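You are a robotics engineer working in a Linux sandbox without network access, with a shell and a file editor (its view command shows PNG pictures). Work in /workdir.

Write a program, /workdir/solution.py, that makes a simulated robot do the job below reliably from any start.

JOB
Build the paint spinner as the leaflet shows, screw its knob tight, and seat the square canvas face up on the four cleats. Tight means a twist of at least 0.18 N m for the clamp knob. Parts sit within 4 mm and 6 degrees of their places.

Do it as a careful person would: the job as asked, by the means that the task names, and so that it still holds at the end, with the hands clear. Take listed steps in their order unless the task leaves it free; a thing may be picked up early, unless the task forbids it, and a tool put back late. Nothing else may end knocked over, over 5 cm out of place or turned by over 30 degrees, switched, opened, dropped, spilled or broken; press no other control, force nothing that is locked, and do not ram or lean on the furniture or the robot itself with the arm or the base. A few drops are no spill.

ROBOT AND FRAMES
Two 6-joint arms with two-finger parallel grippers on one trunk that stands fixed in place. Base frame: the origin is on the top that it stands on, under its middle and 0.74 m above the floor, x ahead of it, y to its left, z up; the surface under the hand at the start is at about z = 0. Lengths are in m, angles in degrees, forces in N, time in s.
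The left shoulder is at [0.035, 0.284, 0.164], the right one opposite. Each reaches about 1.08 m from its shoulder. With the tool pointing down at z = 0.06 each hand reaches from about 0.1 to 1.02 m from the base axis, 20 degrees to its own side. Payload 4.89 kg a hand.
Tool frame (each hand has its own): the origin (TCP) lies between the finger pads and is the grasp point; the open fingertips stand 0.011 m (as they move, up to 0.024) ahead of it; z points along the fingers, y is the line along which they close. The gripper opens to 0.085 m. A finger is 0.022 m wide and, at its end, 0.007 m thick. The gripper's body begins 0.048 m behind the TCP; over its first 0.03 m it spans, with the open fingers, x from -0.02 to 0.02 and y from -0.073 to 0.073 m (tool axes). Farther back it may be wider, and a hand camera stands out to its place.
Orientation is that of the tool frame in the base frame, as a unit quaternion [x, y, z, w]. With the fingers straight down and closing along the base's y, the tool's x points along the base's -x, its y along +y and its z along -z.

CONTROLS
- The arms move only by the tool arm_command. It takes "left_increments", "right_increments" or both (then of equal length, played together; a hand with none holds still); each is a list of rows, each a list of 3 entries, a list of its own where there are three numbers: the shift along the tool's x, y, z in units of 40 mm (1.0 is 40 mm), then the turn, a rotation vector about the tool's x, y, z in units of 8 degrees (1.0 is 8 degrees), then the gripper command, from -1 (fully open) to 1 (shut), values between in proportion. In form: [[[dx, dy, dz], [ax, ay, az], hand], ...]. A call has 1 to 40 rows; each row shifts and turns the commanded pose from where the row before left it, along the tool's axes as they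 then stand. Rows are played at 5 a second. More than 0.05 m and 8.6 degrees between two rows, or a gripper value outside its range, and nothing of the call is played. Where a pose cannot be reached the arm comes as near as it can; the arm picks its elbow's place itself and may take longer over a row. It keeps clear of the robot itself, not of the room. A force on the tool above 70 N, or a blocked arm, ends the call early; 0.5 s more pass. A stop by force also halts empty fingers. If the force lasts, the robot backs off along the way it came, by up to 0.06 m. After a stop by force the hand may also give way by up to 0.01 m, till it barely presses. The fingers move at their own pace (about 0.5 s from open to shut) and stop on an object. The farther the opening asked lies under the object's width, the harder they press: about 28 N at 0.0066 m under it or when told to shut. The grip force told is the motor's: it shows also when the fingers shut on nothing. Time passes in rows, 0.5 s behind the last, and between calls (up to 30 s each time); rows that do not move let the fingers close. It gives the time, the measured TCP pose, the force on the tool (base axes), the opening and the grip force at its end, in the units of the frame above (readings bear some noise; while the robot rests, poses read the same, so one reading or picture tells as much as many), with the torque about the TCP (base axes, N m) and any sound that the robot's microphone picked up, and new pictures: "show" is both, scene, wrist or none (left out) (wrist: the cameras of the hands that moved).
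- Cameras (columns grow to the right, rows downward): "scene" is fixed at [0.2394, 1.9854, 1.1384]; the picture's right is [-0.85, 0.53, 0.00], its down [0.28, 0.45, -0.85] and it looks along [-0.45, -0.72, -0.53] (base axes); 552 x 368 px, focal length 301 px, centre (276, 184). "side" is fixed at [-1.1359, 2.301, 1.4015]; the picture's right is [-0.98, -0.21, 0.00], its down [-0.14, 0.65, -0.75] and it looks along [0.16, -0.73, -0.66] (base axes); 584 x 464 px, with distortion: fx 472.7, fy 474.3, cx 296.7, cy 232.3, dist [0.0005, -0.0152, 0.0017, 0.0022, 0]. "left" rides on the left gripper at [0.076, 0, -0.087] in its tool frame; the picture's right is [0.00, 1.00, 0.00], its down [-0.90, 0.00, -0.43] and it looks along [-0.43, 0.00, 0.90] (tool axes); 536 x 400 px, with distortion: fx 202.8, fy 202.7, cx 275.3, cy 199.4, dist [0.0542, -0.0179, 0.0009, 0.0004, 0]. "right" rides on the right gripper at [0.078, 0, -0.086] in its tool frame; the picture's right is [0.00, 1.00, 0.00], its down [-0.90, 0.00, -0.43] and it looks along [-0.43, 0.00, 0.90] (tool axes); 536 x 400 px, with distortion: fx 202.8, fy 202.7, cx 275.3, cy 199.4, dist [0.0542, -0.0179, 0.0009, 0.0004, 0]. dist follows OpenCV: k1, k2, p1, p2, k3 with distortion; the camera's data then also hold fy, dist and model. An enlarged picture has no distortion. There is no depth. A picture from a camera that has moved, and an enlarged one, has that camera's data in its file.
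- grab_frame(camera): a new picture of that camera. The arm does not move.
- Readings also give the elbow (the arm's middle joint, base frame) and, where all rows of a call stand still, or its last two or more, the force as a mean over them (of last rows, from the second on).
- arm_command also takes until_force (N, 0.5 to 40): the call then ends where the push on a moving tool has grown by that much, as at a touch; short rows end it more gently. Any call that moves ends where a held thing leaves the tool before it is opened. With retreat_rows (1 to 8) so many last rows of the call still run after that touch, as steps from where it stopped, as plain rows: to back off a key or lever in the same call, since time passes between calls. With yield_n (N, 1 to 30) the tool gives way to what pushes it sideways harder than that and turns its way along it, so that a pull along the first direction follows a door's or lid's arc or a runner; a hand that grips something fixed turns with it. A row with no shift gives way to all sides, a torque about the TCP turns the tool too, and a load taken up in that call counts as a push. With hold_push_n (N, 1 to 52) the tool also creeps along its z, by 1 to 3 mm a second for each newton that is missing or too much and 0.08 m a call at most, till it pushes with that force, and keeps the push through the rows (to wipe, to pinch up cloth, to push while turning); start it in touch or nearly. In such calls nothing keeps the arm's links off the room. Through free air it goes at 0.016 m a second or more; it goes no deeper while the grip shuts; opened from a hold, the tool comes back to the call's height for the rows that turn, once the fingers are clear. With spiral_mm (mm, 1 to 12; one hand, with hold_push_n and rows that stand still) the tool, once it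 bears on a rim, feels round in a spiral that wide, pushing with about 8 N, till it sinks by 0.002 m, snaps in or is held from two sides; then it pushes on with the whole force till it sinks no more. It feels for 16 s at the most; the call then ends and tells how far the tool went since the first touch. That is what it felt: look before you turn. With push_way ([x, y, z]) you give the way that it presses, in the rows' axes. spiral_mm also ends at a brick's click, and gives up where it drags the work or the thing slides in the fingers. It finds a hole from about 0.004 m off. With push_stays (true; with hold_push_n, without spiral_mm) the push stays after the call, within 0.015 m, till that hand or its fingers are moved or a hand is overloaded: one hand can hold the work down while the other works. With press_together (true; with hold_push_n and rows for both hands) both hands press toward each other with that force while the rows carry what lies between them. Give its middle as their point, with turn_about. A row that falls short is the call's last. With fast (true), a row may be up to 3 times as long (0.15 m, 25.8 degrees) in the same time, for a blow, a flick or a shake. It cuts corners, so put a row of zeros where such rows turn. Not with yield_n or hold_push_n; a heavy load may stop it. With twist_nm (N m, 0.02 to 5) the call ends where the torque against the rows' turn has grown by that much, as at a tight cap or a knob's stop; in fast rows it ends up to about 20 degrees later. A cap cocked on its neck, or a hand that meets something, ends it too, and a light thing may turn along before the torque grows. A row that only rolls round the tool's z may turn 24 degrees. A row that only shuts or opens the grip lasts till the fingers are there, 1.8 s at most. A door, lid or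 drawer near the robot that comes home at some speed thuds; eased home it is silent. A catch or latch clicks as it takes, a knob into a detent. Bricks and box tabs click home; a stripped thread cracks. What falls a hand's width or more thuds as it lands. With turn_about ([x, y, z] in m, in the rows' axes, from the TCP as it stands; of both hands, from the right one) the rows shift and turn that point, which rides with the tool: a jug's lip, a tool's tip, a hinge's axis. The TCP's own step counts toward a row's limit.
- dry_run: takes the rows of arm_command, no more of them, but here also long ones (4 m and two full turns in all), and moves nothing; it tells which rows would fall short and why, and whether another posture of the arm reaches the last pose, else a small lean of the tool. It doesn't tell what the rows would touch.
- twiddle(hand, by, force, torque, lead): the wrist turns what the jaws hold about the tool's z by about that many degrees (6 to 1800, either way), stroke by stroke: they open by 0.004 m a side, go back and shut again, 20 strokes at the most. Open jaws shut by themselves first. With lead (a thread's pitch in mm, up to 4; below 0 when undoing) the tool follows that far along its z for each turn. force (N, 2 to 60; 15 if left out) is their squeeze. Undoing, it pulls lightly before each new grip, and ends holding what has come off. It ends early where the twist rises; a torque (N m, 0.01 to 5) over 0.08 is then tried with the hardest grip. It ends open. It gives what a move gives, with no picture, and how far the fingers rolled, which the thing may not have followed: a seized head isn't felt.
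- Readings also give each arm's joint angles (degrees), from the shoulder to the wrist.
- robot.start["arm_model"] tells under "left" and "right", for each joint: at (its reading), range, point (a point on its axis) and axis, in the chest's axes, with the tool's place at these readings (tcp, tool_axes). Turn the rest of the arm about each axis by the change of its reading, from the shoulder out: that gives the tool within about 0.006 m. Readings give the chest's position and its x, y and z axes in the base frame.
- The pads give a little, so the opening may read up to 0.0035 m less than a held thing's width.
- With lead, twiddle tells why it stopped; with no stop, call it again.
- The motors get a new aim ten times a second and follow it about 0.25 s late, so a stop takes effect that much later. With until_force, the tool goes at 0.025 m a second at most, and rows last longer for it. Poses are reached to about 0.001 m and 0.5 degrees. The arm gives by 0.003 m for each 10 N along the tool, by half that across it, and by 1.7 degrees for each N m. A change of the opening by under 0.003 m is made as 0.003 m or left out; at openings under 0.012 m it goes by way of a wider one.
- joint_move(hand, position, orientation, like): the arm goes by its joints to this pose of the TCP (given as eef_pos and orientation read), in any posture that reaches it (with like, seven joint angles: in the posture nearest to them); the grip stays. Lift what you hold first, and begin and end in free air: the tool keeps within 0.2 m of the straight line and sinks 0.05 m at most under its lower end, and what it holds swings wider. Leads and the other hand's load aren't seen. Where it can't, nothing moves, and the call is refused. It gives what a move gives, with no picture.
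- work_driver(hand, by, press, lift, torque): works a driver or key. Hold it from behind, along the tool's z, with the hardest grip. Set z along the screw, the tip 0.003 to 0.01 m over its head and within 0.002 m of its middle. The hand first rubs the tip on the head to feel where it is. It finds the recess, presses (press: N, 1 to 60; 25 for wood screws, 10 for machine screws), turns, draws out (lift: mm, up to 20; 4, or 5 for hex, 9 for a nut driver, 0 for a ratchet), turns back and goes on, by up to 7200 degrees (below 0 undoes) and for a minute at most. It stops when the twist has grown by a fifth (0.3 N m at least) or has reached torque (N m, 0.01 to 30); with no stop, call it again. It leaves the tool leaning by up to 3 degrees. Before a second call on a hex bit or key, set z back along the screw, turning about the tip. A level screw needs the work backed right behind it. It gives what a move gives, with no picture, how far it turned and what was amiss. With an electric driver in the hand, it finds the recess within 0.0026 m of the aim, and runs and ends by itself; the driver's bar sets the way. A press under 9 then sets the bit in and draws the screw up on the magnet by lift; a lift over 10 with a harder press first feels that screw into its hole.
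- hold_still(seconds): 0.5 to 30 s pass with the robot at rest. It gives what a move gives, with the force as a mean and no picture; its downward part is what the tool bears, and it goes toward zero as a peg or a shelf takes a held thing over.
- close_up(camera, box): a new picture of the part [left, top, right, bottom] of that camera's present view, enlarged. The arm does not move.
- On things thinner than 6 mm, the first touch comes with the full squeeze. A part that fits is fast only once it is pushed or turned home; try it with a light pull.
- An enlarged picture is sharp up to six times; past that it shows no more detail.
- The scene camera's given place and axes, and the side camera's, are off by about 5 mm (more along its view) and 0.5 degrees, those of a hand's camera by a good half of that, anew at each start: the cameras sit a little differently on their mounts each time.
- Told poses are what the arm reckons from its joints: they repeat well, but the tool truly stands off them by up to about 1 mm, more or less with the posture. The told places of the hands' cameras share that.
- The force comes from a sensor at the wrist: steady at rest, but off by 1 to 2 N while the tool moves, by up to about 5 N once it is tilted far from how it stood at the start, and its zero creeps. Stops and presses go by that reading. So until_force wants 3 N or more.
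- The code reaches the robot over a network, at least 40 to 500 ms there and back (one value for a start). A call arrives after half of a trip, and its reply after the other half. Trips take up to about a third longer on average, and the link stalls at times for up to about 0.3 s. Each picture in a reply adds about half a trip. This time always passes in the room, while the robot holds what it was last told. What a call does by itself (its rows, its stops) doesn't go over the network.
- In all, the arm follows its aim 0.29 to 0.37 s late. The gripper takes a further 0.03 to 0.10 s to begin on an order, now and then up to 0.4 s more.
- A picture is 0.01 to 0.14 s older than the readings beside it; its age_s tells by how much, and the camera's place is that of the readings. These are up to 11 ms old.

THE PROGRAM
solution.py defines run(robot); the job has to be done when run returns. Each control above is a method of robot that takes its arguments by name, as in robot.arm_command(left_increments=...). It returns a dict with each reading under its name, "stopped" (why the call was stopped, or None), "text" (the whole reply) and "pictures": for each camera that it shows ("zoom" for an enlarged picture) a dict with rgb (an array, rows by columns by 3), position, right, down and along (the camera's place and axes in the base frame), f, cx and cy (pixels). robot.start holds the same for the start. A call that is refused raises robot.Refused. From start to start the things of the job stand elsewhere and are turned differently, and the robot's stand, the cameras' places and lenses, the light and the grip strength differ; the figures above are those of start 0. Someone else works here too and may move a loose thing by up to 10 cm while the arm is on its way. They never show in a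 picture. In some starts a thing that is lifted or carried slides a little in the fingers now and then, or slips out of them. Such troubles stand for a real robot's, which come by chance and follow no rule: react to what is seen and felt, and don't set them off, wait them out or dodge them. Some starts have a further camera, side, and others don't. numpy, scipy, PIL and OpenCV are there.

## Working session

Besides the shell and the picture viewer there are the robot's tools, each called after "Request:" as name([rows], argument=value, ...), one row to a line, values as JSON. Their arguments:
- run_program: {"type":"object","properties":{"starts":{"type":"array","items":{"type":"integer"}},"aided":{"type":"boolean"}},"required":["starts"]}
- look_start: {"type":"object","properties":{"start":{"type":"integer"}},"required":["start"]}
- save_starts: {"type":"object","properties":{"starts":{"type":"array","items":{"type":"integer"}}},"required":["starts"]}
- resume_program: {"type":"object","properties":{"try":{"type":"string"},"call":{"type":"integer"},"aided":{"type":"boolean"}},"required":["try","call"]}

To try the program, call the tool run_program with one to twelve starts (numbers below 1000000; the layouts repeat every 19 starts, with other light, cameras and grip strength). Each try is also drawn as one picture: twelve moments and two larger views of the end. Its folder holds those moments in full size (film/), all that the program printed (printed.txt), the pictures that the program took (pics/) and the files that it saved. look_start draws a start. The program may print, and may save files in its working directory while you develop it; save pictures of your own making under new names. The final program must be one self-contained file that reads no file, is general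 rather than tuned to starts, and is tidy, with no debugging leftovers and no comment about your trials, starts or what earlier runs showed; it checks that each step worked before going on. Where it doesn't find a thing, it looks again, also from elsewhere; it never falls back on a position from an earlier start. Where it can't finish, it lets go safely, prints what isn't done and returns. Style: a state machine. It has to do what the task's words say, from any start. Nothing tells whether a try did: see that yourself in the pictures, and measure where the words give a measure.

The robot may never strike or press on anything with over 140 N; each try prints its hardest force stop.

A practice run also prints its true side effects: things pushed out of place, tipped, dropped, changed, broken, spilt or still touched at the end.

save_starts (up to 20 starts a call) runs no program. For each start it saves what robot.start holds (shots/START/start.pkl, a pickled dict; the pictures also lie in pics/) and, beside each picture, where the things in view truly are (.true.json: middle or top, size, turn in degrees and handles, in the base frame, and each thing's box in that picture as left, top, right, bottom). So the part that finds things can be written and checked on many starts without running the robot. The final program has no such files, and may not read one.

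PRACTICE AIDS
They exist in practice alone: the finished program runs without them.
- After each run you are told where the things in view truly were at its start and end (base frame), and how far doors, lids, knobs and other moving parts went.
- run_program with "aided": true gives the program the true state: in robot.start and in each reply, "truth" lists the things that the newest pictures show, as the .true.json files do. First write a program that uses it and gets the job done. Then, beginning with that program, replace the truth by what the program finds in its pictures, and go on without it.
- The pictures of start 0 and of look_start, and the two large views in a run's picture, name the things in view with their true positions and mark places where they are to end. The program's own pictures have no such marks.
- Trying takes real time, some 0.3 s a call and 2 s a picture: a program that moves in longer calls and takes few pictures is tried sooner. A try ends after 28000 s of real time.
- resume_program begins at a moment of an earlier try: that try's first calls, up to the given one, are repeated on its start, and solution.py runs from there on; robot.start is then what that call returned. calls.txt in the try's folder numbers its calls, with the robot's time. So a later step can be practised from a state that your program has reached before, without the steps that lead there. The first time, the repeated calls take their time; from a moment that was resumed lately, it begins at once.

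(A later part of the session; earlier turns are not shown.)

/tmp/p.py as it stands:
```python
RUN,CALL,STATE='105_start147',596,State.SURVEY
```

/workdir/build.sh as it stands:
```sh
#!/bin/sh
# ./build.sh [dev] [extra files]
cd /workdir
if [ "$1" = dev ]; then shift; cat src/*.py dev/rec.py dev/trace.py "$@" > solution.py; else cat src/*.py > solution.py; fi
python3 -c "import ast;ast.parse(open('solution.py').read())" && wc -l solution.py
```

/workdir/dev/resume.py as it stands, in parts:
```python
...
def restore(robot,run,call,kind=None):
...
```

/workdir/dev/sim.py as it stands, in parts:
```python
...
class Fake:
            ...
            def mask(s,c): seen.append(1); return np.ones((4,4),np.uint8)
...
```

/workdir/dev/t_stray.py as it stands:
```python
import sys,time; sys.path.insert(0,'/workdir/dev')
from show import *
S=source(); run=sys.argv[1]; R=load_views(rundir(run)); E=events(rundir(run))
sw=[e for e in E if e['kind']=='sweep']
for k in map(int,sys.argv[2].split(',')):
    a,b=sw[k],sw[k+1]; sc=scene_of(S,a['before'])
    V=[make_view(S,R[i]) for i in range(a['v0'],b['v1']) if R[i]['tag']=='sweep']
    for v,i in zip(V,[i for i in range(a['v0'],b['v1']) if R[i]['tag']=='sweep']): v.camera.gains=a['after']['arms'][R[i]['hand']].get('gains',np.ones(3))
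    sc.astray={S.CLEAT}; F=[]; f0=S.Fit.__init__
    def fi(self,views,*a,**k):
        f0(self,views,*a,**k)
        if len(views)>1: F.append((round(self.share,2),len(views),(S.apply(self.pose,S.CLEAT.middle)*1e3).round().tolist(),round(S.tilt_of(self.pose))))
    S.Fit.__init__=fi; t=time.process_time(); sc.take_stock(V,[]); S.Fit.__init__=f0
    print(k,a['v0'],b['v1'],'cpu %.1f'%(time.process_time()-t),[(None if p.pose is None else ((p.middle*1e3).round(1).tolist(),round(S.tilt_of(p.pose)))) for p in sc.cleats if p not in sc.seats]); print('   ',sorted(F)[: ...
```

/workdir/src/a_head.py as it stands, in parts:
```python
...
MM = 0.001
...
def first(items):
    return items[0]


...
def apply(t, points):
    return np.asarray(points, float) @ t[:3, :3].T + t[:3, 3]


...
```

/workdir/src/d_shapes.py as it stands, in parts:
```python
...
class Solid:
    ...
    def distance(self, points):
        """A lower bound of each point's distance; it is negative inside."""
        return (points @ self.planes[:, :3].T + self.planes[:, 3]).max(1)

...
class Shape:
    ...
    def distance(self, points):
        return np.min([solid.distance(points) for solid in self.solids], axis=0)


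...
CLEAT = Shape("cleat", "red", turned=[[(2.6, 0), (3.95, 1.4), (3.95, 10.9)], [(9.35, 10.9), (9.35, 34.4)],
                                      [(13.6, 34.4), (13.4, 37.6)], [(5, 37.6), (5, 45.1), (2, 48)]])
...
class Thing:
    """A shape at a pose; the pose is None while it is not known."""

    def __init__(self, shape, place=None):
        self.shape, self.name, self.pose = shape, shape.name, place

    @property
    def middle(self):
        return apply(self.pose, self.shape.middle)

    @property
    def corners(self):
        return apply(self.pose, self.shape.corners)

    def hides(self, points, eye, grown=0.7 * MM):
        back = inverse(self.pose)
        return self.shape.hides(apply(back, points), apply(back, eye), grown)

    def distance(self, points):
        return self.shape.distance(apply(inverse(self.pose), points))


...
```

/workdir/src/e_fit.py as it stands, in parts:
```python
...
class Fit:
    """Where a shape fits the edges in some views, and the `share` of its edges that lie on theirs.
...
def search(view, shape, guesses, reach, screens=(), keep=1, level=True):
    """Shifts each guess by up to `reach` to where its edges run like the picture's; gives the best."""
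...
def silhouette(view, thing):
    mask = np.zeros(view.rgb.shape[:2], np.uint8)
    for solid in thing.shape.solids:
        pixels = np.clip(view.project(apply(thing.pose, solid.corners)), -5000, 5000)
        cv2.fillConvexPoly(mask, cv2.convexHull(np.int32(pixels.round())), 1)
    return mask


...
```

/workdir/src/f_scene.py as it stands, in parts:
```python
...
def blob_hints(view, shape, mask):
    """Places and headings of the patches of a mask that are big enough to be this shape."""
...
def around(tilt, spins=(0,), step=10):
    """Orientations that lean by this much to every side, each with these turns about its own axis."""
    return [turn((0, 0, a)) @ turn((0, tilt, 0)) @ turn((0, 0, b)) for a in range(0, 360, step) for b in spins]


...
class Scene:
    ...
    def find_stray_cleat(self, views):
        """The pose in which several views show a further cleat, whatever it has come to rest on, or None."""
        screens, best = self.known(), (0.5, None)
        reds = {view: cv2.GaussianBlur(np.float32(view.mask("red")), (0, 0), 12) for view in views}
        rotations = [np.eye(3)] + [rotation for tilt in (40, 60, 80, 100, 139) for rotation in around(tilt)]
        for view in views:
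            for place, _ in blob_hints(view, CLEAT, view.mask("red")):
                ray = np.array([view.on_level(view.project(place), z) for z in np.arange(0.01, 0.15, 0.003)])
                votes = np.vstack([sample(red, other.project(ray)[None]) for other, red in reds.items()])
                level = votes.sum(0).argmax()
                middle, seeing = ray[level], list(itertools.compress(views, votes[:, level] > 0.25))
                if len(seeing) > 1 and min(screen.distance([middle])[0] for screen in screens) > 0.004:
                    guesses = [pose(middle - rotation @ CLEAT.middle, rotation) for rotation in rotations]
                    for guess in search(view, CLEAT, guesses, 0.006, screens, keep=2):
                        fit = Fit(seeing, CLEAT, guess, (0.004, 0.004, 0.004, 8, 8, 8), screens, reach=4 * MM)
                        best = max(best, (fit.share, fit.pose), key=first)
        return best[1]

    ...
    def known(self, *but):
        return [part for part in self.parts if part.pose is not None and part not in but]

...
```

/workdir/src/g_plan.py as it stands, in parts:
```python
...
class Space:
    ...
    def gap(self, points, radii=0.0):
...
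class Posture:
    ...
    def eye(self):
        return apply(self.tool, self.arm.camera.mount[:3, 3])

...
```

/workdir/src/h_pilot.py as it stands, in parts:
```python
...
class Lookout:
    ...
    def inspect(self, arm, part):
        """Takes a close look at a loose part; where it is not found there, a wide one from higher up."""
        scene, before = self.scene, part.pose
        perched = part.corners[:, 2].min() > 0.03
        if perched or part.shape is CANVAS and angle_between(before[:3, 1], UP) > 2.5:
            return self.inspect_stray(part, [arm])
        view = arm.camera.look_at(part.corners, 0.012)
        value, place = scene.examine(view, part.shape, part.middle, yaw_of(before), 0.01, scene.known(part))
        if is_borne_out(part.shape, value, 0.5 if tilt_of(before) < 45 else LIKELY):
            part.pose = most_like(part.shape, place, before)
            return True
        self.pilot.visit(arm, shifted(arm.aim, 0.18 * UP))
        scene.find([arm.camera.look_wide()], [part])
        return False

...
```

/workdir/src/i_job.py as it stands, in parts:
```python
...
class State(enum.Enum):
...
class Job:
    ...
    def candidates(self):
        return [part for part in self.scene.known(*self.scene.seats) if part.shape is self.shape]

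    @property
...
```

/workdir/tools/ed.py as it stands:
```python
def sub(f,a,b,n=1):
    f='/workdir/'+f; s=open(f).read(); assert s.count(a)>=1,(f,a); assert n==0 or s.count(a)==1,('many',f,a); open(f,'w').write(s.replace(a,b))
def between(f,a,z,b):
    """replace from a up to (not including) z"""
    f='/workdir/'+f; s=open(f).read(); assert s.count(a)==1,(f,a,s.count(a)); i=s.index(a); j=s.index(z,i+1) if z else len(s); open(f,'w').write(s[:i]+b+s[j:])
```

View /tmp/m.png

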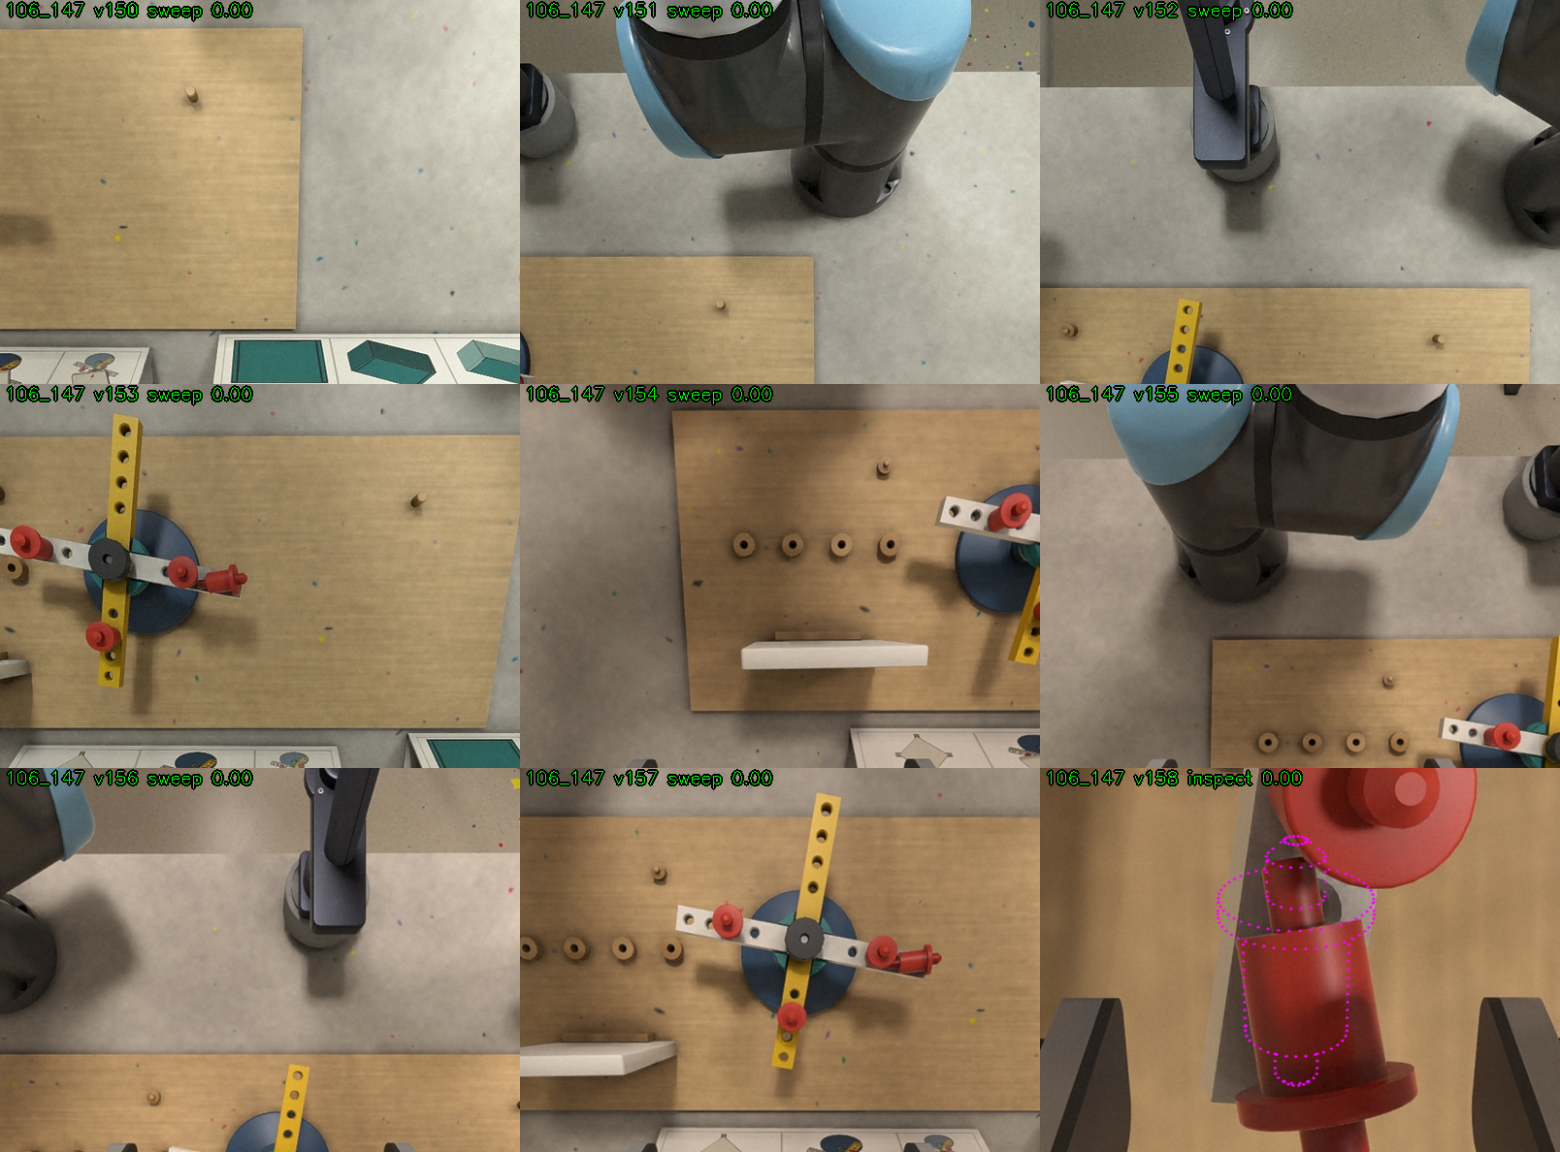

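```bash
cd /workdir; export OMP_NUM_THREADS=1 OPENBLAS_NUM_THREADS=1; PYTHONPATH=tools python3 - <<'E'
from ed import sub
sub('src/f_scene.py','''        screens, best = self.known(), (0.5, None)
        reds = {view: cv2.GaussianBlur(np.float32(view.mask("red")), (0, 0), 12) for view in views}
        rotations = [np.eye(3)] + [rotation for tilt in (40, 60, 80, 100, 139) for rotation in around(tilt)]
        for view in views:
            for place, _ in blob_hints(view, CLEAT, view.mask("red")):
''','''        def gap(points):
            return min(screen.distance(points).min() for screen in screens)

        screens, best, masks = self.known(), (0.5, None), {view: view.mask("red") for view in views}
        for view, cleat in itertools.product(views, set(screens).intersection(self.cleats)):
            masks[view] &= 1 - silhouette(view, cleat)
        reds = {view: cv2.GaussianBlur(np.float32(mask), (0, 0), 12) for view, mask in masks.items()}
        rotations = [np.eye(3)] + [rotation for tilt in (40, 60, 80, 100, 139) for rotation in around(tilt)]
        for view in views:
            for place, _ in blob_hints(view, CLEAT, masks[view]):
''')
sub('src/f_scene.py','''                if len(seeing) > 1 and min(screen.distance([middle])[0] for screen in screens) > 0.004:
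''','''                if len(seeing) > 1 and gap([middle]) > 0.004:
''')
sub('src/f_scene.py','''                    for guess in search(view, CLEAT, guesses, 0.006, screens, keep=2):
                        fit = Fit(seeing, CLEAT, guess, (0.004, 0.004, 0.004, 8, 8, 8), screens, reach=4 * MM)
                        best = max(best, (fit.share, fit.pose), key=first)
''','''                    for guess in search(view, CLEAT, guesses, 0.006, screens, keep=4):
                        fit = Fit(seeing, CLEAT, guess, (0.004, 0.004, 0.004, 8, 8, 8), screens, reach=4 * MM)
                        if gap(apply(fit.pose, CLEAT.corners)) > -0.005:
                            best = max(best, (fit.share, fit.pose), key=first)
''')
E
./build.sh; python3 dev/t_stray.py 105_147 3,5,7,9 & python3 dev/t_stray.py 106_147 0,2,4,6,10,12,26; wait
```

```text
2705 solution.py
0 0 18 cpu 3.6 [([524.0, -20.5, 16.3], 99), ([341.2, 40.0, 99.5], 79)]
    [(0.64, 2, [341.0, 40.0, 100.0], 79), (0.63, 2, [341.0, 40.0, 100.0], 77), (0.42, 2, [344.0, 40.0, 98.0], 139)]
2 40 58 cpu 3.3 [([174.4, 51.2, 11.0], 79), ([460.1, -211.2, 20.4], 81), ([345.3, 43.5, 99.2], 80)]
    [(0.64, 2, [345.0, 44.0, 99.0], 80), (0.42, 2, [346.0, 46.0, 105.0], 126)]
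4 96 114 cpu 2.1 [([268.7, 105.1, 19.8], 80), ([349.0, 44.5, 100.1], 80)]
    [(0.61, 2, [349.0, 44.0, 100.0], 80), (0.42, 2, [350.0, 44.0, 105.0], 98)]
6 127 145 cpu 0.7 [([348.8, 44.3, 100.1], 80)]
    [(0.62, 2, [349.0, 44.0, 100.0], 80), (0.42, 2, [349.0, 44.0, 105.0], 99)]
10 168 186 cpu 0.7 [([348.8, 44.3, 100.0], 79)]
    [(0.61, 2, [349.0, 44.0, 100.0], 79), (0.43, 2, [350.0, 44.0, 106.0], 99)]
12 191 209 cpu 0.7 [([348.9, 44.2, 100.1], 80)]
    [(0.61, 2, [349.0, 44.0, 100.0], 80), (0.43, 2, [350.0, 44.0, 106.0], 99)]
26 352 370 cpu 0.7 [([348.9, 44.4, 100.3], 80)]
    [(0.61, 2, [349.0, 44.0, 100.0], 80), (0.43, 2, [350.0, 44.0, 106.0], 98)]
3 122 140 cpu 5.4 [([221.6, -18.7, 20.0], 81), ([523.7, -20.0, 16.9], 99), ([88.1, -3.1, 11.1], 80), ([345.1, 40.6, 98.9], 79)]
    [(0.66, 2, [345.0, 41.0, 99.0], 79), (0.65, 2, [345.0, 41.0, 98.0], 79), (0.35, 2, [346.0, 44.0, 92.0], 137)]
5 161 179 cpu 4.0 [([401.7, 152.2, 20.6], 80), ([523.8, -20.4, 16.9], 99), ([341.3, 40.4, 98.7], 79)]
    [(0.66, 2, [341.0, 40.0, 99.0], 79), (0.64, 2, [341.0, 40.0, 99.0], 76), (0.39, 2, [343.0, 44.0, 90.0], 137)]
7 191 209 cpu 2.5 [([523.9, -20.5, 16.3], 99), ([341.3, 40.6, 98.5], 79)]
    [(0.65, 2, [341.0, 41.0, 98.0], 79), (0.64, 2, [341.0, 41.0, 99.0], 79), (0.44, 2, [342.0, 43.0, 102.0], 59)]
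9 214 232 cpu 2.8 [([524.1, -20.4, 16.1], 99), ([341.4, 40.4, 99.1], 79)]
    [(0.65, 2, [341.0, 41.0, 98.0], 78), (0.64, 2, [341.0, 40.0, 99.0], 79), (0.57, 2, [341.0, 41.0, 97.0], 61)]
```

```bash
cd /workdir; export OMP_NUM_THREADS=1 OPENBLAS_NUM_THREADS=1; PYTHONPATH=tools python3 - <<'E'
from ed import sub
sub('src/d_shapes.py','''    def hides(self, points, eye, grown=0.7 * MM):
''','''    @property
    def is_perched(self):
        """Whether it lies up on something."""
        return self.corners[:, 2].min() > 0.03

    def hides(self, points, eye, grown=0.7 * MM):
''')
sub('src/h_pilot.py','''        perched = part.corners[:, 2].min() > 0.03
        if perched or part.shape''','''        if part.is_perched or part.shape''')
sub('src/i_job.py','''        return [part for part in self.scene.known(*self.scene.seats) if part.shape is self.shape]
''','''        """The loose parts that are due; one that has landed on the spinner is in the way, and comes first."""
        parts = [part for part in self.scene.known(*self.scene.seats) if part.shape is self.shape]
        return [part for part in parts if part.is_perched] or parts
''')
E
echo "RUN,CALL,STATE='105_start147',596,State.SURVEY; MOST_TROUBLES=5" > /tmp/p.py; ./build.sh dev dev/resume.py /tmp/p.py dev/x_go.py
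```

```text
2825 solution.py
```

Request:
resume_program(try="105_start147", call=596)

```text
start 147: the program ran to its end; ended at 1736 s after 217 calls; force stops 0; side effects: none; picture: runs/107_start147/film.png
truly, at the start (base frame, m): spinner foot middle [0.331, -0.058, 0.037], turned 144.0 degrees; spinner hub middle [0.209, 0.27, 0.039], turned -144.0 degrees; lower arm middle [0.34, 0.265, 0.015], turned -81.0 degrees; upper arm middle [0.483, 0.248, 0.015], turned -94.0 degrees; canvas cleat middle [0.476, 0.074, 0.033], turned -109.0 degrees; canvas cleat middle [0.478, -0.295, 0.033], turned -16.0 degrees; square canvas middle [0.44, -0.285, 0.085], turned -90.0 degrees; clamp knob middle [0.177, -0.316, 0.01], turned 43.0 degrees; spinner leaflet middle [0.634, -0.029, 0.133], turned -90.0 degrees; mailer leaflet middle [0.624, 0.485, 0.133], turned -90.0 degrees; spinner board middle [0.355, -0.035, 0.017], turned -90.0 degrees
truly, at the end (base frame, m): spinner foot middle [0.331, -0.058, 0.037], turned 144.0 degrees; thrust bearing middle [0.331, -0.058, 0.038], turned 149.0 degrees; spinner hub middle [0.331, -0.058, 0.073], turned -135.0 degrees; lower arm middle [0.331, -0.057, 0.081], turned -134.0 degrees; upper arm middle [0.331, -0.058, 0.081], turned -44.0 degrees; brass washer middle [0.331, -0.058, 0.089], turned 2.0 degrees; canvas cleat middle [0.381, -0.106, 0.1], turned 162.0 degrees; canvas cleat middle [0.282, -0.107, 0.1], turned 74.0 degrees; canvas cleat middle [0.142, -0.381, 0.012], turned 45.0 degrees; canvas cleat middle [0.172, 0.082, 0.012], turned -63.0 degrees; square canvas middle [0.44, -0.285, 0.085], turned -90.0 degrees; clamp knob middle [0.331, -0.058, 0.099], turned -155.0 degrees
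SURVEY: not found: cleat
APPROACH: the cleat lies otherwise than it seemed to
CHECK: the spinner has moved or turned
APPROACH: the cleat is not where it was
CARRY: a pose is out of reach
GRASP: the fingers met something on their way to the cleat
APPROACH: the cleat lies otherwise than it seemed to
Not done: put in a cleat; put in a cleat; seat the canvas
```

```bash
cd /workdir; cut -c1-200 runs/107_start147/log.txt | grep -v "^ *call" | head -190
```

```text
  #1 hold_st right {'seconds': 0.5} [0.4023, -0.0497, 0.188] F [0.6, 1.1, 1.2] w 0.036  
SURVEY cleat #597 t1295 cpu1
TROUBLE survey not found: cleat
RECOVER cleat #642 t1377 cpu4
AUDIT cleat #642 t1377 cpu4
    locate v18 sh 0.66  hub [330.8 -58.6  72.7] t0 y-95 
    is_seated v19 sh 0.84 True cleat [ 324.2 -127.4   99.6] t0 y-95 
    is_seated v20 sh 0.09 False cleat None 
    is_seated v21 sh 0.79 True cleat [400.  -64.7 100.5] t0 y-5 
    is_seated v22 sh 0.17 False cleat None 
PLAN cleat #648 t1384 cpu5
    plan left detour cost 7.6+1.0 lean 19/19 w 40 [  31.   27.  114.  160.   89. -144.] [ 24.  10. 124. 118. 100.  10.]
APPROACH cleat #648 t1384 cpu10
    inspect v23 sh 0.75 True cleat [523.2 -20.2  18.1] t98 y123 
GRASP cleat #651 t1399 cpu11
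  #654 arm_com left {'until_force': 5} [0.5124, -0.0167, 0.0413] F [-0.5, 0.2, 1.2] w 0.0585  
  #656 arm_com left {'until_force': 12} [0.5016, -0.0094, 0.0809] F [-0.5, 0.1, 0.8] w 0.0195  
SET_ASIDE cleat #656 t1409 cpu11
  #658 arm_com left {'until_force': 4} [0.3728, 0.178, 0.0545] F [-0.2, 0.1, -1.5] w 0.0192 TOUCH 
RECOVER cleat #660 t1423 cpu11
PLAN cleat #660 t1423 cpu11
    plan right  cost 3.9+4.2 lean 37/59 w 27 [ 62.  54.  57.  82. 115. 142.] [27. 33. 86. 64. 62. 18.]
APPROACH cleat #660 t1423 cpu11
    inspect v24 sh 0.85 True cleat [377.9 178.   20.8] t80 y140 
TROUBLE approach the cleat lies otherwise than it seemed to
RECOVER cleat #664 t1436 cpu12
PLAN cleat #664 t1436 cpu12
    plan right  cost 2.5+4.2 lean 20/60 w 27 [ 59.  39.  85. 122. 110.  99.] [27. 33. 86. 64. 62. 18.]
APPROACH cleat #664 t1436 cpu12
    inspect v25 sh 0.87 True cleat [377.7 177.6  21.1] t81 y140 
GRASP cleat #667 t1441 cpu12
  #669 arm_com right {'until_force': 5} [0.3637, 0.1888, 0.0383] F [0.0, -0.3, 1.1] w 0.0452  
  #671 arm_com right {'until_force': 12} [0.363, 0.1892, 0.0893] F [0.0, -0.3, 0.4] w 0.0265  
CARRY cleat #671 t1451 cpu12
    gauge v26 sh 0.88  cleat [376.6 178.1  71. ] t81 y140 d [ 0.6 -0.2  0.6] r [ 0.  -0.1  0. ] w 26.5
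INSERT cleat #673 t1457 cpu13
    locate v27 sh 0.78  hub [331.  -59.2  72.7] t0 y-96 
    gauge v28 sh 0.94  cleat [336.7  10.7 133.7] t0 y174 d [-0.3 -0.   0.4] r [ 0.1 -0.   0.1] w 26.5
    hole v29 sh 0.48 [337.3  11.1  78.5] moved [-0.9  1.6] out [0.1  0.99]
      feel [352.9  10.4 134.4] [-1.36  2.05  1.34]
      feel [352.6  10.2 133.2] [-1.22  2.21  1.55]
      feel [352.6  10.4 132.2] [-1.04  2.17  1.6 ]
      feel [352.7  10.5 131.2] [-1.06  2.19  1.73]
      feel [352.6  10.3 130.4] [-1.11  2.07  2.03]
      feel [352.7  10.5 129.4] [-1.04  2.33  2.26]
      feel [352.7  10.2 128.5] [-0.98  2.4   2.39]
      feel [352.8  10.4 127.5] [-0.8   2.84  2.64]
      feel [352.9  10.6 126.6] [-0.83  3.53  3.02]
      feel [353.2  10.9 125.5] [-0.85  3.6   3.49]
      feel [353.4  11.1 125. ] [-0.93  3.22  4.46]
      feel [353.4  11.1 125.3] [-0.99  2.29  3.26]
      feel [353.1  11.1 126.3] [-0.79  1.93  1.86]
  #692 arm_com right {} [0.3531, 0.0111, 0.1262] F [-0.7, 2.0, 1.8] w 0.0365  ['heard: thud']
CHECK cleat #693 t1489 cpu13
    locate v30 sh 0.43 EXC hub [330.1 -57.9  72.7] t0 y-46 
TROUBLE check the spinner has moved or turned
RECOVER cleat #694 t1489 cpu15
AUDIT cleat #694 t1489 cpu15
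    locate v31 sh 0.53  hub [329.9 -56.9  72.7] t0 y-45 
    is_seated v32 sh 0.09 False cleat None 
    is_seated v33 sh 0.17 False cleat None 
    is_seated v34 sh 0.16 False cleat None 
    is_seated v35 sh 0.16 False cleat None 
    is_seated v36 sh 0.20 False cleat None 
    is_seated v37 sh 0.17 False cleat None 
    is_seated v38 sh 0.05 False cleat None 
    is_seated v39 sh 0.05 False cleat None 
PLAN cleat #706 t1507 cpu16
    plan right  cost 0.2+0.0 lean 0/0 w 27 [ 42.   9. 114. 122.  90. -97.] [ 27.   0. 124. 124.  90. -13.]
APPROACH cleat #706 t1507 cpu17
    inspect_canvas v40 sh 0.05 False cleat None
    inspect v40 sh 0.05 False cleat None 
TROUBLE approach the cleat is not where it was
RECOVER cleat #710 t1520 cpu17
SURVEY cleat #710 t1520 cpu17
     [('cleat', ([290, 78, 20], 80)), ('cleat', ([243, 103, 20], 79)), ('cleat', ([175, 86, 20], 82)), ('cleat', ([141, -382, 11], 79)), ('canvas', ([440, -284, 85], 90))]
PLAN cleat #731 t1556 cpu20
    plan left  cost 2.6+3.2 lean 30/50 w 27 [ 21.  12. 127. 116.  69.  40.] [ 58.  20. 136. 205. 100.   9.]
APPROACH cleat #731 t1556 cpu21
    inspect v49 sh 0.74 True cleat [290.   79.3  20.9] t78 y22 
GRASP cleat #734 t1565 cpu21
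  #736 arm_com left {'until_force': 5} [0.3075, 0.0864, 0.0379] F [-0.9, -0.7, 0.6] w 0.0452  
  #738 arm_com left {'until_force': 12} [0.3077, 0.0869, 0.0879] F [-0.4, 0.0, -1.3] w 0.0265  
CARRY cleat #738 t1576 cpu21
    gauge v50 sh 0.82  cleat [290.3  79.1  70.9] t79 y22 d [ 0.1 -0.8  0.1] r [-0.6  0.2  0.7] w 26.5
INSERT cleat #740 t1582 cpu21
    locate v51 sh 0.73  hub [331.8 -58.   72.7] t0 y-45 
    gauge v52 sh 0.84  cleat [ 281.9 -107.   137.5] t4 y-45 d [-2.1 -0.3  0.3] r [ 0.4 -3.2 -0.4] w 26.5
    hole v53 sh 0.80 [ 282.3 -106.5   78.5] moved [-0.7  0.2] out [-0.71 -0.71]
      feel [273.1 -97.1 135.3] [-2.03 -0.3   2.63]
      feel [273.  -96.8 134.3] [-2.08 -0.3   2.84]
      feel [273.1 -96.7 133. ] [-2.19 -0.43  3.11]
      feel [273.1 -96.7 133. ] [-2.15 -0.4   3.12]
      feel [273.2 -97.  131.2] [-2.25 -0.2   3.03]
      feel [273.  -96.7 130.5] [-2.38 -0.04  3.42]
      feel [273.  -96.7 130.5] [-2.25  0.    3.31]
      feel [272.4 -97.8 128.5] [-1.74  0.36  3.09]
      feel [273.1 -98.  127.5] [-1.5   0.43  3.03]
      feel [273.3 -97.8 126.5] [-1.87  0.13  2.82]
      feel [273.1 -97.9 125.4] [-1.94  0.02  2.62]
      feel [273.  -97.8 124.3] [-2.03  0.04  2.95]
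CHECK cleat #758 t1611 cpu22
    locate v54 sh 0.72  hub [330.7 -58.4  72.7] t0 y-44 
    is_seated v55 sh 0.79 True cleat [ 281.6 -107.6   99.8] t0 y-134 
PLAN cleat #760 t1611 cpu22
    plan right  cost 2.7+4.2 lean 19/60 w 27 [ 65.  30.  99. 116. 105. 130.] [ 33.  37.  79.  57. 100.  -6.]
APPROACH cleat #760 t1611 cpu23
    inspect v56 sh 0.87 True cleat [242.3 104.   21. ] t80 y118 
GRASP cleat #765 t1631 cpu23
  #767 arm_com right {'until_force': 5} [0.2355, 0.1202, 0.0386] F [0.0, -0.3, 1.6] w 0.0452  
  #769 arm_com right {'until_force': 12} [0.2356, 0.1206, 0.0895] F [-0.2, -0.4, 0.8] w 0.0265  
CARRY cleat #769 t1641 cpu23
    gauge v57 sh 0.93  cleat [243.  104.5  72.4] t81 y118 d [-0.3  0.6 -0.3] r [ 0.4 -0.4  0.8] w 26.5
  #771 arm_com right {} [0.3026, 0.1379, 0.2059] F [-0.6, -0.3, 1.0] w 0.0265  ['right hand out of reach, approached as far as the arm can: row 9 (row 9: the arm would meet the other arm; short by 0.0
TROUBLE carry a pose is out of reach
RECOVER cleat #772 t1646 cpu23
  #773 hold_st right {'seconds': 1.0} [0.2643, 0.1001, 0.1587] F [0.0, 0.2, 1.3] w 0.0265  
CARRY cleat #774 t1653 cpu24
    gauge v58 sh 0.93  cleat [272.2  85.4 141. ] t79 y124 d [ 0.3  0.  -0.2] r [0.2 0.2 0.3] w 26.5
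INSERT cleat #776 t1659 cpu24
    locate v59 sh 0.78  hub [329.3 -57.1  72.7] t0 y-45 
    gauge v60 sh 0.91  cleat [ 379.5 -106.4  133.6] t0 y-135 d [-0.2  0.5  0.6] r [-0.1 -0.1 -0.1] w 26.5
    hole v61 sh 0.78 [ 379.9 -106.1   78.5] moved [ 1.5 -0.6] out [ 0.71 -0.7 ]
      feel [392.2 -95.5 134.7] [-0.8   1.3   1.78]
      feel [392.  -95.8 133.5] [-0.83  1.51  1.86]
      feel [392.1 -95.6 132.4] [-0.74  1.61  2.07]
      feel [392.1 -95.8 131.2] [-0.77  1.52  2.19]
      feel [392.2 -95.8 130.6] [-0.89  1.5   2.46]
      feel [392.2 -95.6 129.3] [-0.74  1.52  2.21]
      feel [392.1 -95.8 128.3] [-0.62  1.63  2.09]
      feel [392.  -95.9 127.3] [-0.68  1.83  2.03]
      feel [392.  -95.8 126.3] [-0.68  1.93  2.13]
      feel [392.1 -95.7 125.3] [-0.48  1.67  2.28]
      feel [391.9 -95.8 124.1] [-0.43  1.74  2.39]
      feel [392.  -95.6 123.1] [-0.61  1.72  2.21]
      feel [392.  -95.7 122. ] [-0.66  1.75  2.18]
CHECK cleat #797 t1693 cpu24
    locate v62 sh 0.68  hub [328.6 -57.6  72.7] t0 y-44 
    is_seated v63 sh 0.90 True cleat [ 379.8 -105.9   97.8] t1 y-44 
PLAN cleat #799 t1693 cpu24
    plan left  cost 4.1+1.7 lean 54/29 w 27 [ 17.  13. 136. 104.  56.  11.] [ 37.   6. 134. 170.  86.  -7.]
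APPROACH cleat #799 t1693 cpu25
    inspect v64 sh 0.76 True cleat [173.5  83.3  15.7] t79 y20 
GRASP cleat #803 t1705 cpu25
  #806 arm_com left {'until_force': 5} [0.2074, 0.098, 0.038] F [-0.7, -1.2, -0.3] w 0.0452 TOUCH 
TROUBLE grasp the fingers met something on their way to the cleat
RECOVER cleat #807 t1714 cpu25
PLAN cleat #807 t1714 cpu25
    plan right  cost 4.3+2.4 lean 40/39 w 27 [  54.   36.   90.   87.   76. -141.] [45. 26. 90. 76. 90.  0.]
APPROACH cleat #807 t1714 cpu26
    inspect v65 sh 0.46 True cleat [185.9  86.2  12.9] t62 y20 
TROUBLE approach the cleat lies otherwise than it seemed to
RECOVER cleat #811 t1728 cpu26
GIVE_UP cleat #811 t1728 cpu26
```

```bash
cd /workdir; cat > /tmp/go2.py <<'E'
def run(robot):
    job=restore(robot,RUN,CALL); job.troubles[0]=1; job.in_doubt=STATE is State.AUDIT; job.start=lambda: STATE; job.run()
E
echo "RUN,CALL,STATE='105_start147',596,State.SURVEY; MOST_TROUBLES=7" > /tmp/p.py; ./build.sh dev dev/resume.py /tmp/p.py /tmp/go2.py; grep -h "out of reach" runs/10[0-7]_*/log.txt | cut -c1-330 | head -20
```

```text
2825 solution.py
  #346 arm_com left {} [0.2819, -0.1355, 0.4075] F [-1.6, 2.4, -4.2] w 0.0167 stopped in row 13 (left hand): the arm was blocked (forearm on something outside); the commanded pose is now the measured one ['left hand out of reach, approached as far as the arm can: row 13 (row 13: joint 4 at its end (1 is at the shoulder); short b
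  #347 arm_com left {} [0.2797, -0.121, 0.3847] F [-1.4, 2.6, -4.1] w 0.0167 stopped in row 3 (left hand): the arm was blocked (forearm on something outside); the commanded pose is now the measured one ['left hand out of reach, approached as far as the arm can: row 3 (row 3: joint 4 at its end (1 is at the shoulder); short by 0.
TROUBLE carry a pose is out of reach
  #50 arm_com right {} [0.1491, 0.1038, 0.1992] F [-0.2, -0.1, 0.6] w 0.0491  ['right hand out of reach, approached as far as the arm can: row 12 (row 12: the arm would meet the other arm; short by 0.029 m and 2.0 degrees)']
TROUBLE approach a pose is out of reach
  #472 arm_com right {} [0.2535, 0.0328, 0.274] F [0.3, -1.5, 2.2] w 0.0848  ['right hand out of reach, approached as far as the arm can: row 17 (row 17: the arm would meet the other arm; short by 0.005 m and 3.0 degrees)']
TROUBLE audit a pose is out of reach
  #393 arm_com right {} [0.381, -0.2937, 0.4822] F [0.4, -0.6, -0.3] w 0.0273  ["right hand out of reach, approached as far as the arm can: row 17 (row 17: the arm would meet the robot's body; short by 0.015 m and 3.0 degrees)"]
TROUBLE audit a pose is out of reach
  #387 arm_com right {} [0.2506, 0.034, 0.2726] F [0.4, -0.5, -1.5] w 0.0363  ['right hand out of reach, approached as far as the arm can: row 18 (row 18: the arm would meet the other arm; short by 0.008 m and 4.0 degrees)']
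TROUBLE audit a pose is out of reach
  #409 arm_com right {} [0.2489, 0.0363, 0.272] F [-0.5, 1.1, -2.4] w 0.0274  ['right hand out of reach, approached as far as the arm can: row 18 (row 18: the arm would meet the other arm; short by 0.008 m and 4.0 degrees)']
TROUBLE audit a pose is out of reach
  #420 arm_com right {} [0.2587, 0.0156, 0.2966] F [-1.1, 2.3, -3.5] w 0.0274  ['right hand out of reach, approached as far as the arm can: row 6 (row 6: the arm would meet the other arm; short by 0.028 m and 5.0 degrees)']
TROUBLE audit a pose is out of reach
  #422 arm_com right {} [0.219, 0.054, 0.2729] F [-0.4, 1.0, -1.9] w 0.0274  ['right hand out of reach, approached as far as the arm can: row 4 (row 4: the arm would meet the other arm; short by 0.006 m and 7.0 degrees)']
TROUBLE audit a pose is out of reach
  #425 arm_com right {} [0.2242, 0.0494, 0.2796] F [-0.9, 2.4, -2.6] w 0.0274  ['right hand out of reach, approached as far as the arm can: row 3 (row 3: the arm would meet the other arm; short by 0.009 m and 5.0 degrees)']
TROUBLE audit a pose is out of reach
  #771 arm_com right {} [0.3026, 0.1379, 0.2059] F [-0.6, -0.3, 1.0] w 0.0265  ['right hand out of reach, approached as far as the arm can: row 9 (row 9: the arm would meet the other arm; short by 0.007 m and 1.0 degrees)']
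```

Request:
resume_program(try="105_start147", call=596)

```text
start 147: the program ran to its end; ended at 1633 s after 160 calls; force stops 0; side effects: none; picture: runs/108_start147/film.png
truly, at the start (base frame, m): spinner foot middle [0.331, -0.058, 0.037], turned 144.0 degrees; spinner hub middle [0.209, 0.27, 0.039], turned -144.0 degrees; lower arm middle [0.34, 0.265, 0.015], turned -81.0 degrees; upper arm middle [0.483, 0.248, 0.015], turned -94.0 degrees; canvas cleat middle [0.476, 0.074, 0.033], turned -109.0 degrees; canvas cleat middle [0.478, -0.295, 0.033], turned -16.0 degrees; square canvas middle [0.44, -0.285, 0.085], turned -90.0 degrees; clamp knob middle [0.177, -0.316, 0.01], turned 43.0 degrees; spinner leaflet middle [0.634, -0.029, 0.133], turned -90.0 degrees; mailer leaflet middle [0.624, 0.485, 0.133], turned -90.0 degrees; spinner board middle [0.355, -0.035, 0.017], turned -90.0 degrees
truly, at the end (base frame, m): spinner foot middle [0.331, -0.058, 0.037], turned 144.0 degrees; thrust bearing middle [0.331, -0.057, 0.038], turned 153.0 degrees; spinner hub middle [0.331, -0.058, 0.073], turned -96.0 degrees; lower arm middle [0.331, -0.058, 0.081], turned -95.0 degrees; upper arm middle [0.331, -0.058, 0.081], turned -5.0 degrees; brass washer middle [0.331, -0.058, 0.089], turned 41.0 degrees; canvas cleat middle [0.338, 0.011, 0.1], turned 137.0 degrees; canvas cleat middle [0.324, -0.127, 0.1], turned 89.0 degrees; square canvas middle [0.331, -0.058, 0.122], turned -140.0 degrees; clamp knob middle [0.331, -0.058, 0.099], turned -116.0 degrees
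APPROACH: the cleat lies otherwise than it seemed to
The spinner is built, its knob is tight and the canvas is seated.
```

```bash
cd /workdir; cat dev/rec.py; sed -n 1,200p dev/trace.py | cut -c1-260; sed -n 385,388p runs/105_start168/calls.txt | cut -c1-300; grep -l "meet the other" runs/*/log.txt
```

```text
# ---- development only
import pickle, time, traceback
np.set_printoptions(precision=4,suppress=True,linewidth=200)
LOG=open('log.txt','w',buffering=1)
def log(*a): print(*a,file=LOG)
VIEWS=open('views.pkl','wb'); NV=[0]; TRUTH={}; TAG=['']; NC=[0]
_call=Rig.call
def call(self,control,**kw):
    r=_call(self,control,**kw); NC[0]+=1
    if r.get('truth') and r.get('pictures'): TRUTH['last']=r['truth']
    if control=='close_up':
        arm=self.left if kw['camera']=='left' else self.right
        p=dict(r['pictures']['zoom']); p['rgb']=cv2.imencode('.png',np.ascontiguousarray(p['rgb']))[1]
        pickle.dump(dict(i=NV[0],tag=TAG[0],pic=p,hand=arm.name,mount=arm.camera.mount,corr=arm.camera.correction,width=arm.width,truth=r.get('truth'),q=arm.joints,call=NC[0]),VIEWS); VIEWS.flush(); NV[0]+=1
    elif control!='dry_run':
        opt={k:v for k,v in kw.items() if 'increments' not in k and k not in('push_way','like','position','orientation')}
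        extra=[x for x in r['text'].split('\n') if not x.startswith(('left_','right_','chest','time_s','head','left joints','right joints','stopped'))]
        if opt or r['stopped'] or extra:
            h=kw.get('hand') or ('left' if 'left_increments' in kw else 'right')
            st=r['stopped']; st='TOUCH' if st and 'changed by as much' in st else st
            log(f'  #{NC[0]}',control[:7],h,opt,r[h+'_eef_pos'],'F',r[h+'_contact_force'],'w',r[h+'_width'],st or '',extra or '')
    return r
Rig.call=call
_rig=Rig.__init__
def rig_init(self,robot):
    pickle.dump(dict(robot.start),open('start.pkl','wb')); _rig(self,robot)
Rig.__init__=rig_init
NAMES={'foot':'spinner foot','bearing':'thrust bearing','hub':'spinner hub','washer':'brass washer','knob':'clamp knob','cleat':'canvas cleat','canvas':'square canvas'}
FITS=[]; EV=open('events.pkl','wb')
_fit=Fit.__init__
def fit_init(self,*a,**k): _fit(self,*a,**k); FITS.append(self.share)
Fit.__init__=fit_init
def vs(part):
    if part.pose is None: return part.name+' None'
    L=[t for t in TRUTH.get('last',[]) if t['name']==NAMES.get(part.name,part.name)]
    o='%s %s t%.0f y%.0f'%(part.name,(part.middle*1e3).round(1),tilt_of(part.pose),yaw_of(part.pose))
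    if L:
        t=min(L,key=lambda t:norm(t['centre']-part.middle)); o+=' | err %s t%s y%s'%(((part.middle-t['centre'])*1e3).round(1),t['tilt'],t['yaw'])
    return o
def snap(sc,arms): return dict(board=sc.board.pose,poses=[p.pose for p in sc.parts],seats={sc.parts.index(p):s for p,s in sc.seats.items()},spinner=sc.spinner,arms={a.name:dict(gains=a.camera.gains,corr=a.camera.correction,tool=a.tool,aim=a.aim,q=a.joints,widt
def wrap_look(name):
    f=getattr(Lookout,name); static=isinstance(Lookout.__dict__[name],staticmethod)
    def g(self,*a,**k):
        TAG[0]=name; del FITS[:]; sc=self.scene; r='EXC'; n0=NV[0]; before=snap(sc,self.arms)
        part=next((x for x in a if x in sc.parts),None)
        if name=='gauge': part=a[0].load; g0=a[0].grip
        if name in('locate','calibrate'): part=sc.hub if sc.hub in sc.seats else sc.foot
        try: r=f(*a,**k) if static else f(self,*a,**k); return r
        finally:
            x=''
            if name=='gauge': x='d %s r %s w %.1f'%(((apply(a[0].grip,part.shape.middle)-apply(g0,part.shape.middle))*1e3).round(1),turn_vector(a[0].grip[:3,:3]@g0[:3,:3].T).round(1),a[0].width*1e3)
            if part: log('   ',name,'v%d'%(NV[0]-1),'sh %.2f'%max(FITS+[0]),r if isinstance(r,(bool,np.bool_,str)) else '',vs(part),x)
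            pickle.dump(dict(kind=name,v0=n0,v1=NV[0],part=part and sc.parts.index(part),before=before,after=snap(sc,self.arms),share=max(FITS+[0]),result=r if isinstance(r,(bool,np.bool_,str)) else None),EV); EV.flush()
    setattr(Lookout,name,g)
for n in('sweep','calibrate','inspect','gauge','locate','is_seated'): wrap_look(n)
def wrap_state(name):
    f=getattr(Job,name)
    def g(self):
        log(name.upper(),self.to_do[0].shape.name if self.to_do else '','#%d'%NC[0],'t%.0f'%self.rig.readings['time_s'],'cpu%.0f'%time.process_time())
        pickle.dump(dict(kind=name.upper(),call=NC[0],done=[LEAFLET.index(s) for s in self.done],origin=self.origin,before=snap(self.scene,self.rig.arms)),EV); EV.flush()
        try: r=f(self)
        except Trouble as t: log('TROUBLE',name,t); raise
        except Exception: log(traceback.format_exc()); raise
        if name=='plan' and r is State.APPROACH: log('    plan',self.arm.name,'detour' if self.detour else '','cost %.1f+%.1f lean %d/%d w %d'%(self.pick.cost,self.put.cost,lean_of(self.pick.there.tool),lean_of(self.put.there.tool),self.grasp_plan.width*1e3),s
        if name=='survey': log('    ',[(p.name,None if p.pose is None else ((p.middle*1e3).round().astype(int).tolist(),int(tilt_of(p.pose)))) for p in self.scene.parts if p not in self.scene.seats])
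        return r
    setattr(Job,name,g)
for s in State:
    if s not in(State.END,State.DECIDE): wrap_state(s.name.lower())
_mc=Lookout.missing_cleats
def missing_cleats(self):
    TAG[0]='under'; n=NV[0]; m=_mc(self); log('    under v%d-%d missing %d'%(n,NV[0]-1,len(m))); return m
Lookout.missing_cleats=missing_cleats
_feel=Arm.feel
def feel(self,goal):
    f=_feel(self,goal); log('      feel',(self.tool[:3,3]*1e3).round(1),f); return f
Arm.feel=feel
_fh=Lookout.find_hole
def find_hole(self,arm,goal):
    TAG[0]='hole'; del FITS[:]; g=_fh(self,arm,goal); log('    hole v%d'%(NV[0]-1),'sh %.2f'%max(FITS),(g[:3,3]*1e3).round(1),'moved',((g-goal)[:2,3]*1e3).round(1),'out',unit((goal-self.scene.spinner)[:2,3]).round(2)); return g
Lookout.find_hole=find_hole
_pp=Pair._play
def pplay(self,t,s,**k):
    r=_pp(self,t,s,**k); log('      pair feel' if len(t)==5 else '      pair',(self.tool[:3,3]*1e3).round(1),'sp %.1f real %.1f sq %.1f'%(self.spread*1e3,norm(np.subtract(*[a.tool[:3,3] for a in self.sides]))*1e3,self.squeeze),[a.force.tolist() for a in self.s
Pair._play=pplay
_ic=Lookout.inspect_stray
def ic(self,part,arms):
    TAG[0]='canvas'; del FITS[:]; r=_ic(self,part,arms); log('    inspect_canvas v%d'%(NV[0]-1),'sh %.2f'%FITS[-1],r,vs(part)); return r
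Lookout.inspect_stray=ic
385 874.6 s arm_command
386 876.4 s arm_command
387 878.1 s arm_command
388 879.9 s arm_command
runs/042_start21/log.txt
runs/069_start54/log.txt
runs/071_start73/log.txt
runs/076_start73/log.txt
runs/082_start92/log.txt
runs/100_start130/log.txt
runs/105_start149/log.txt
runs/105_start168/log.txt
runs/107_start147/log.txt
```

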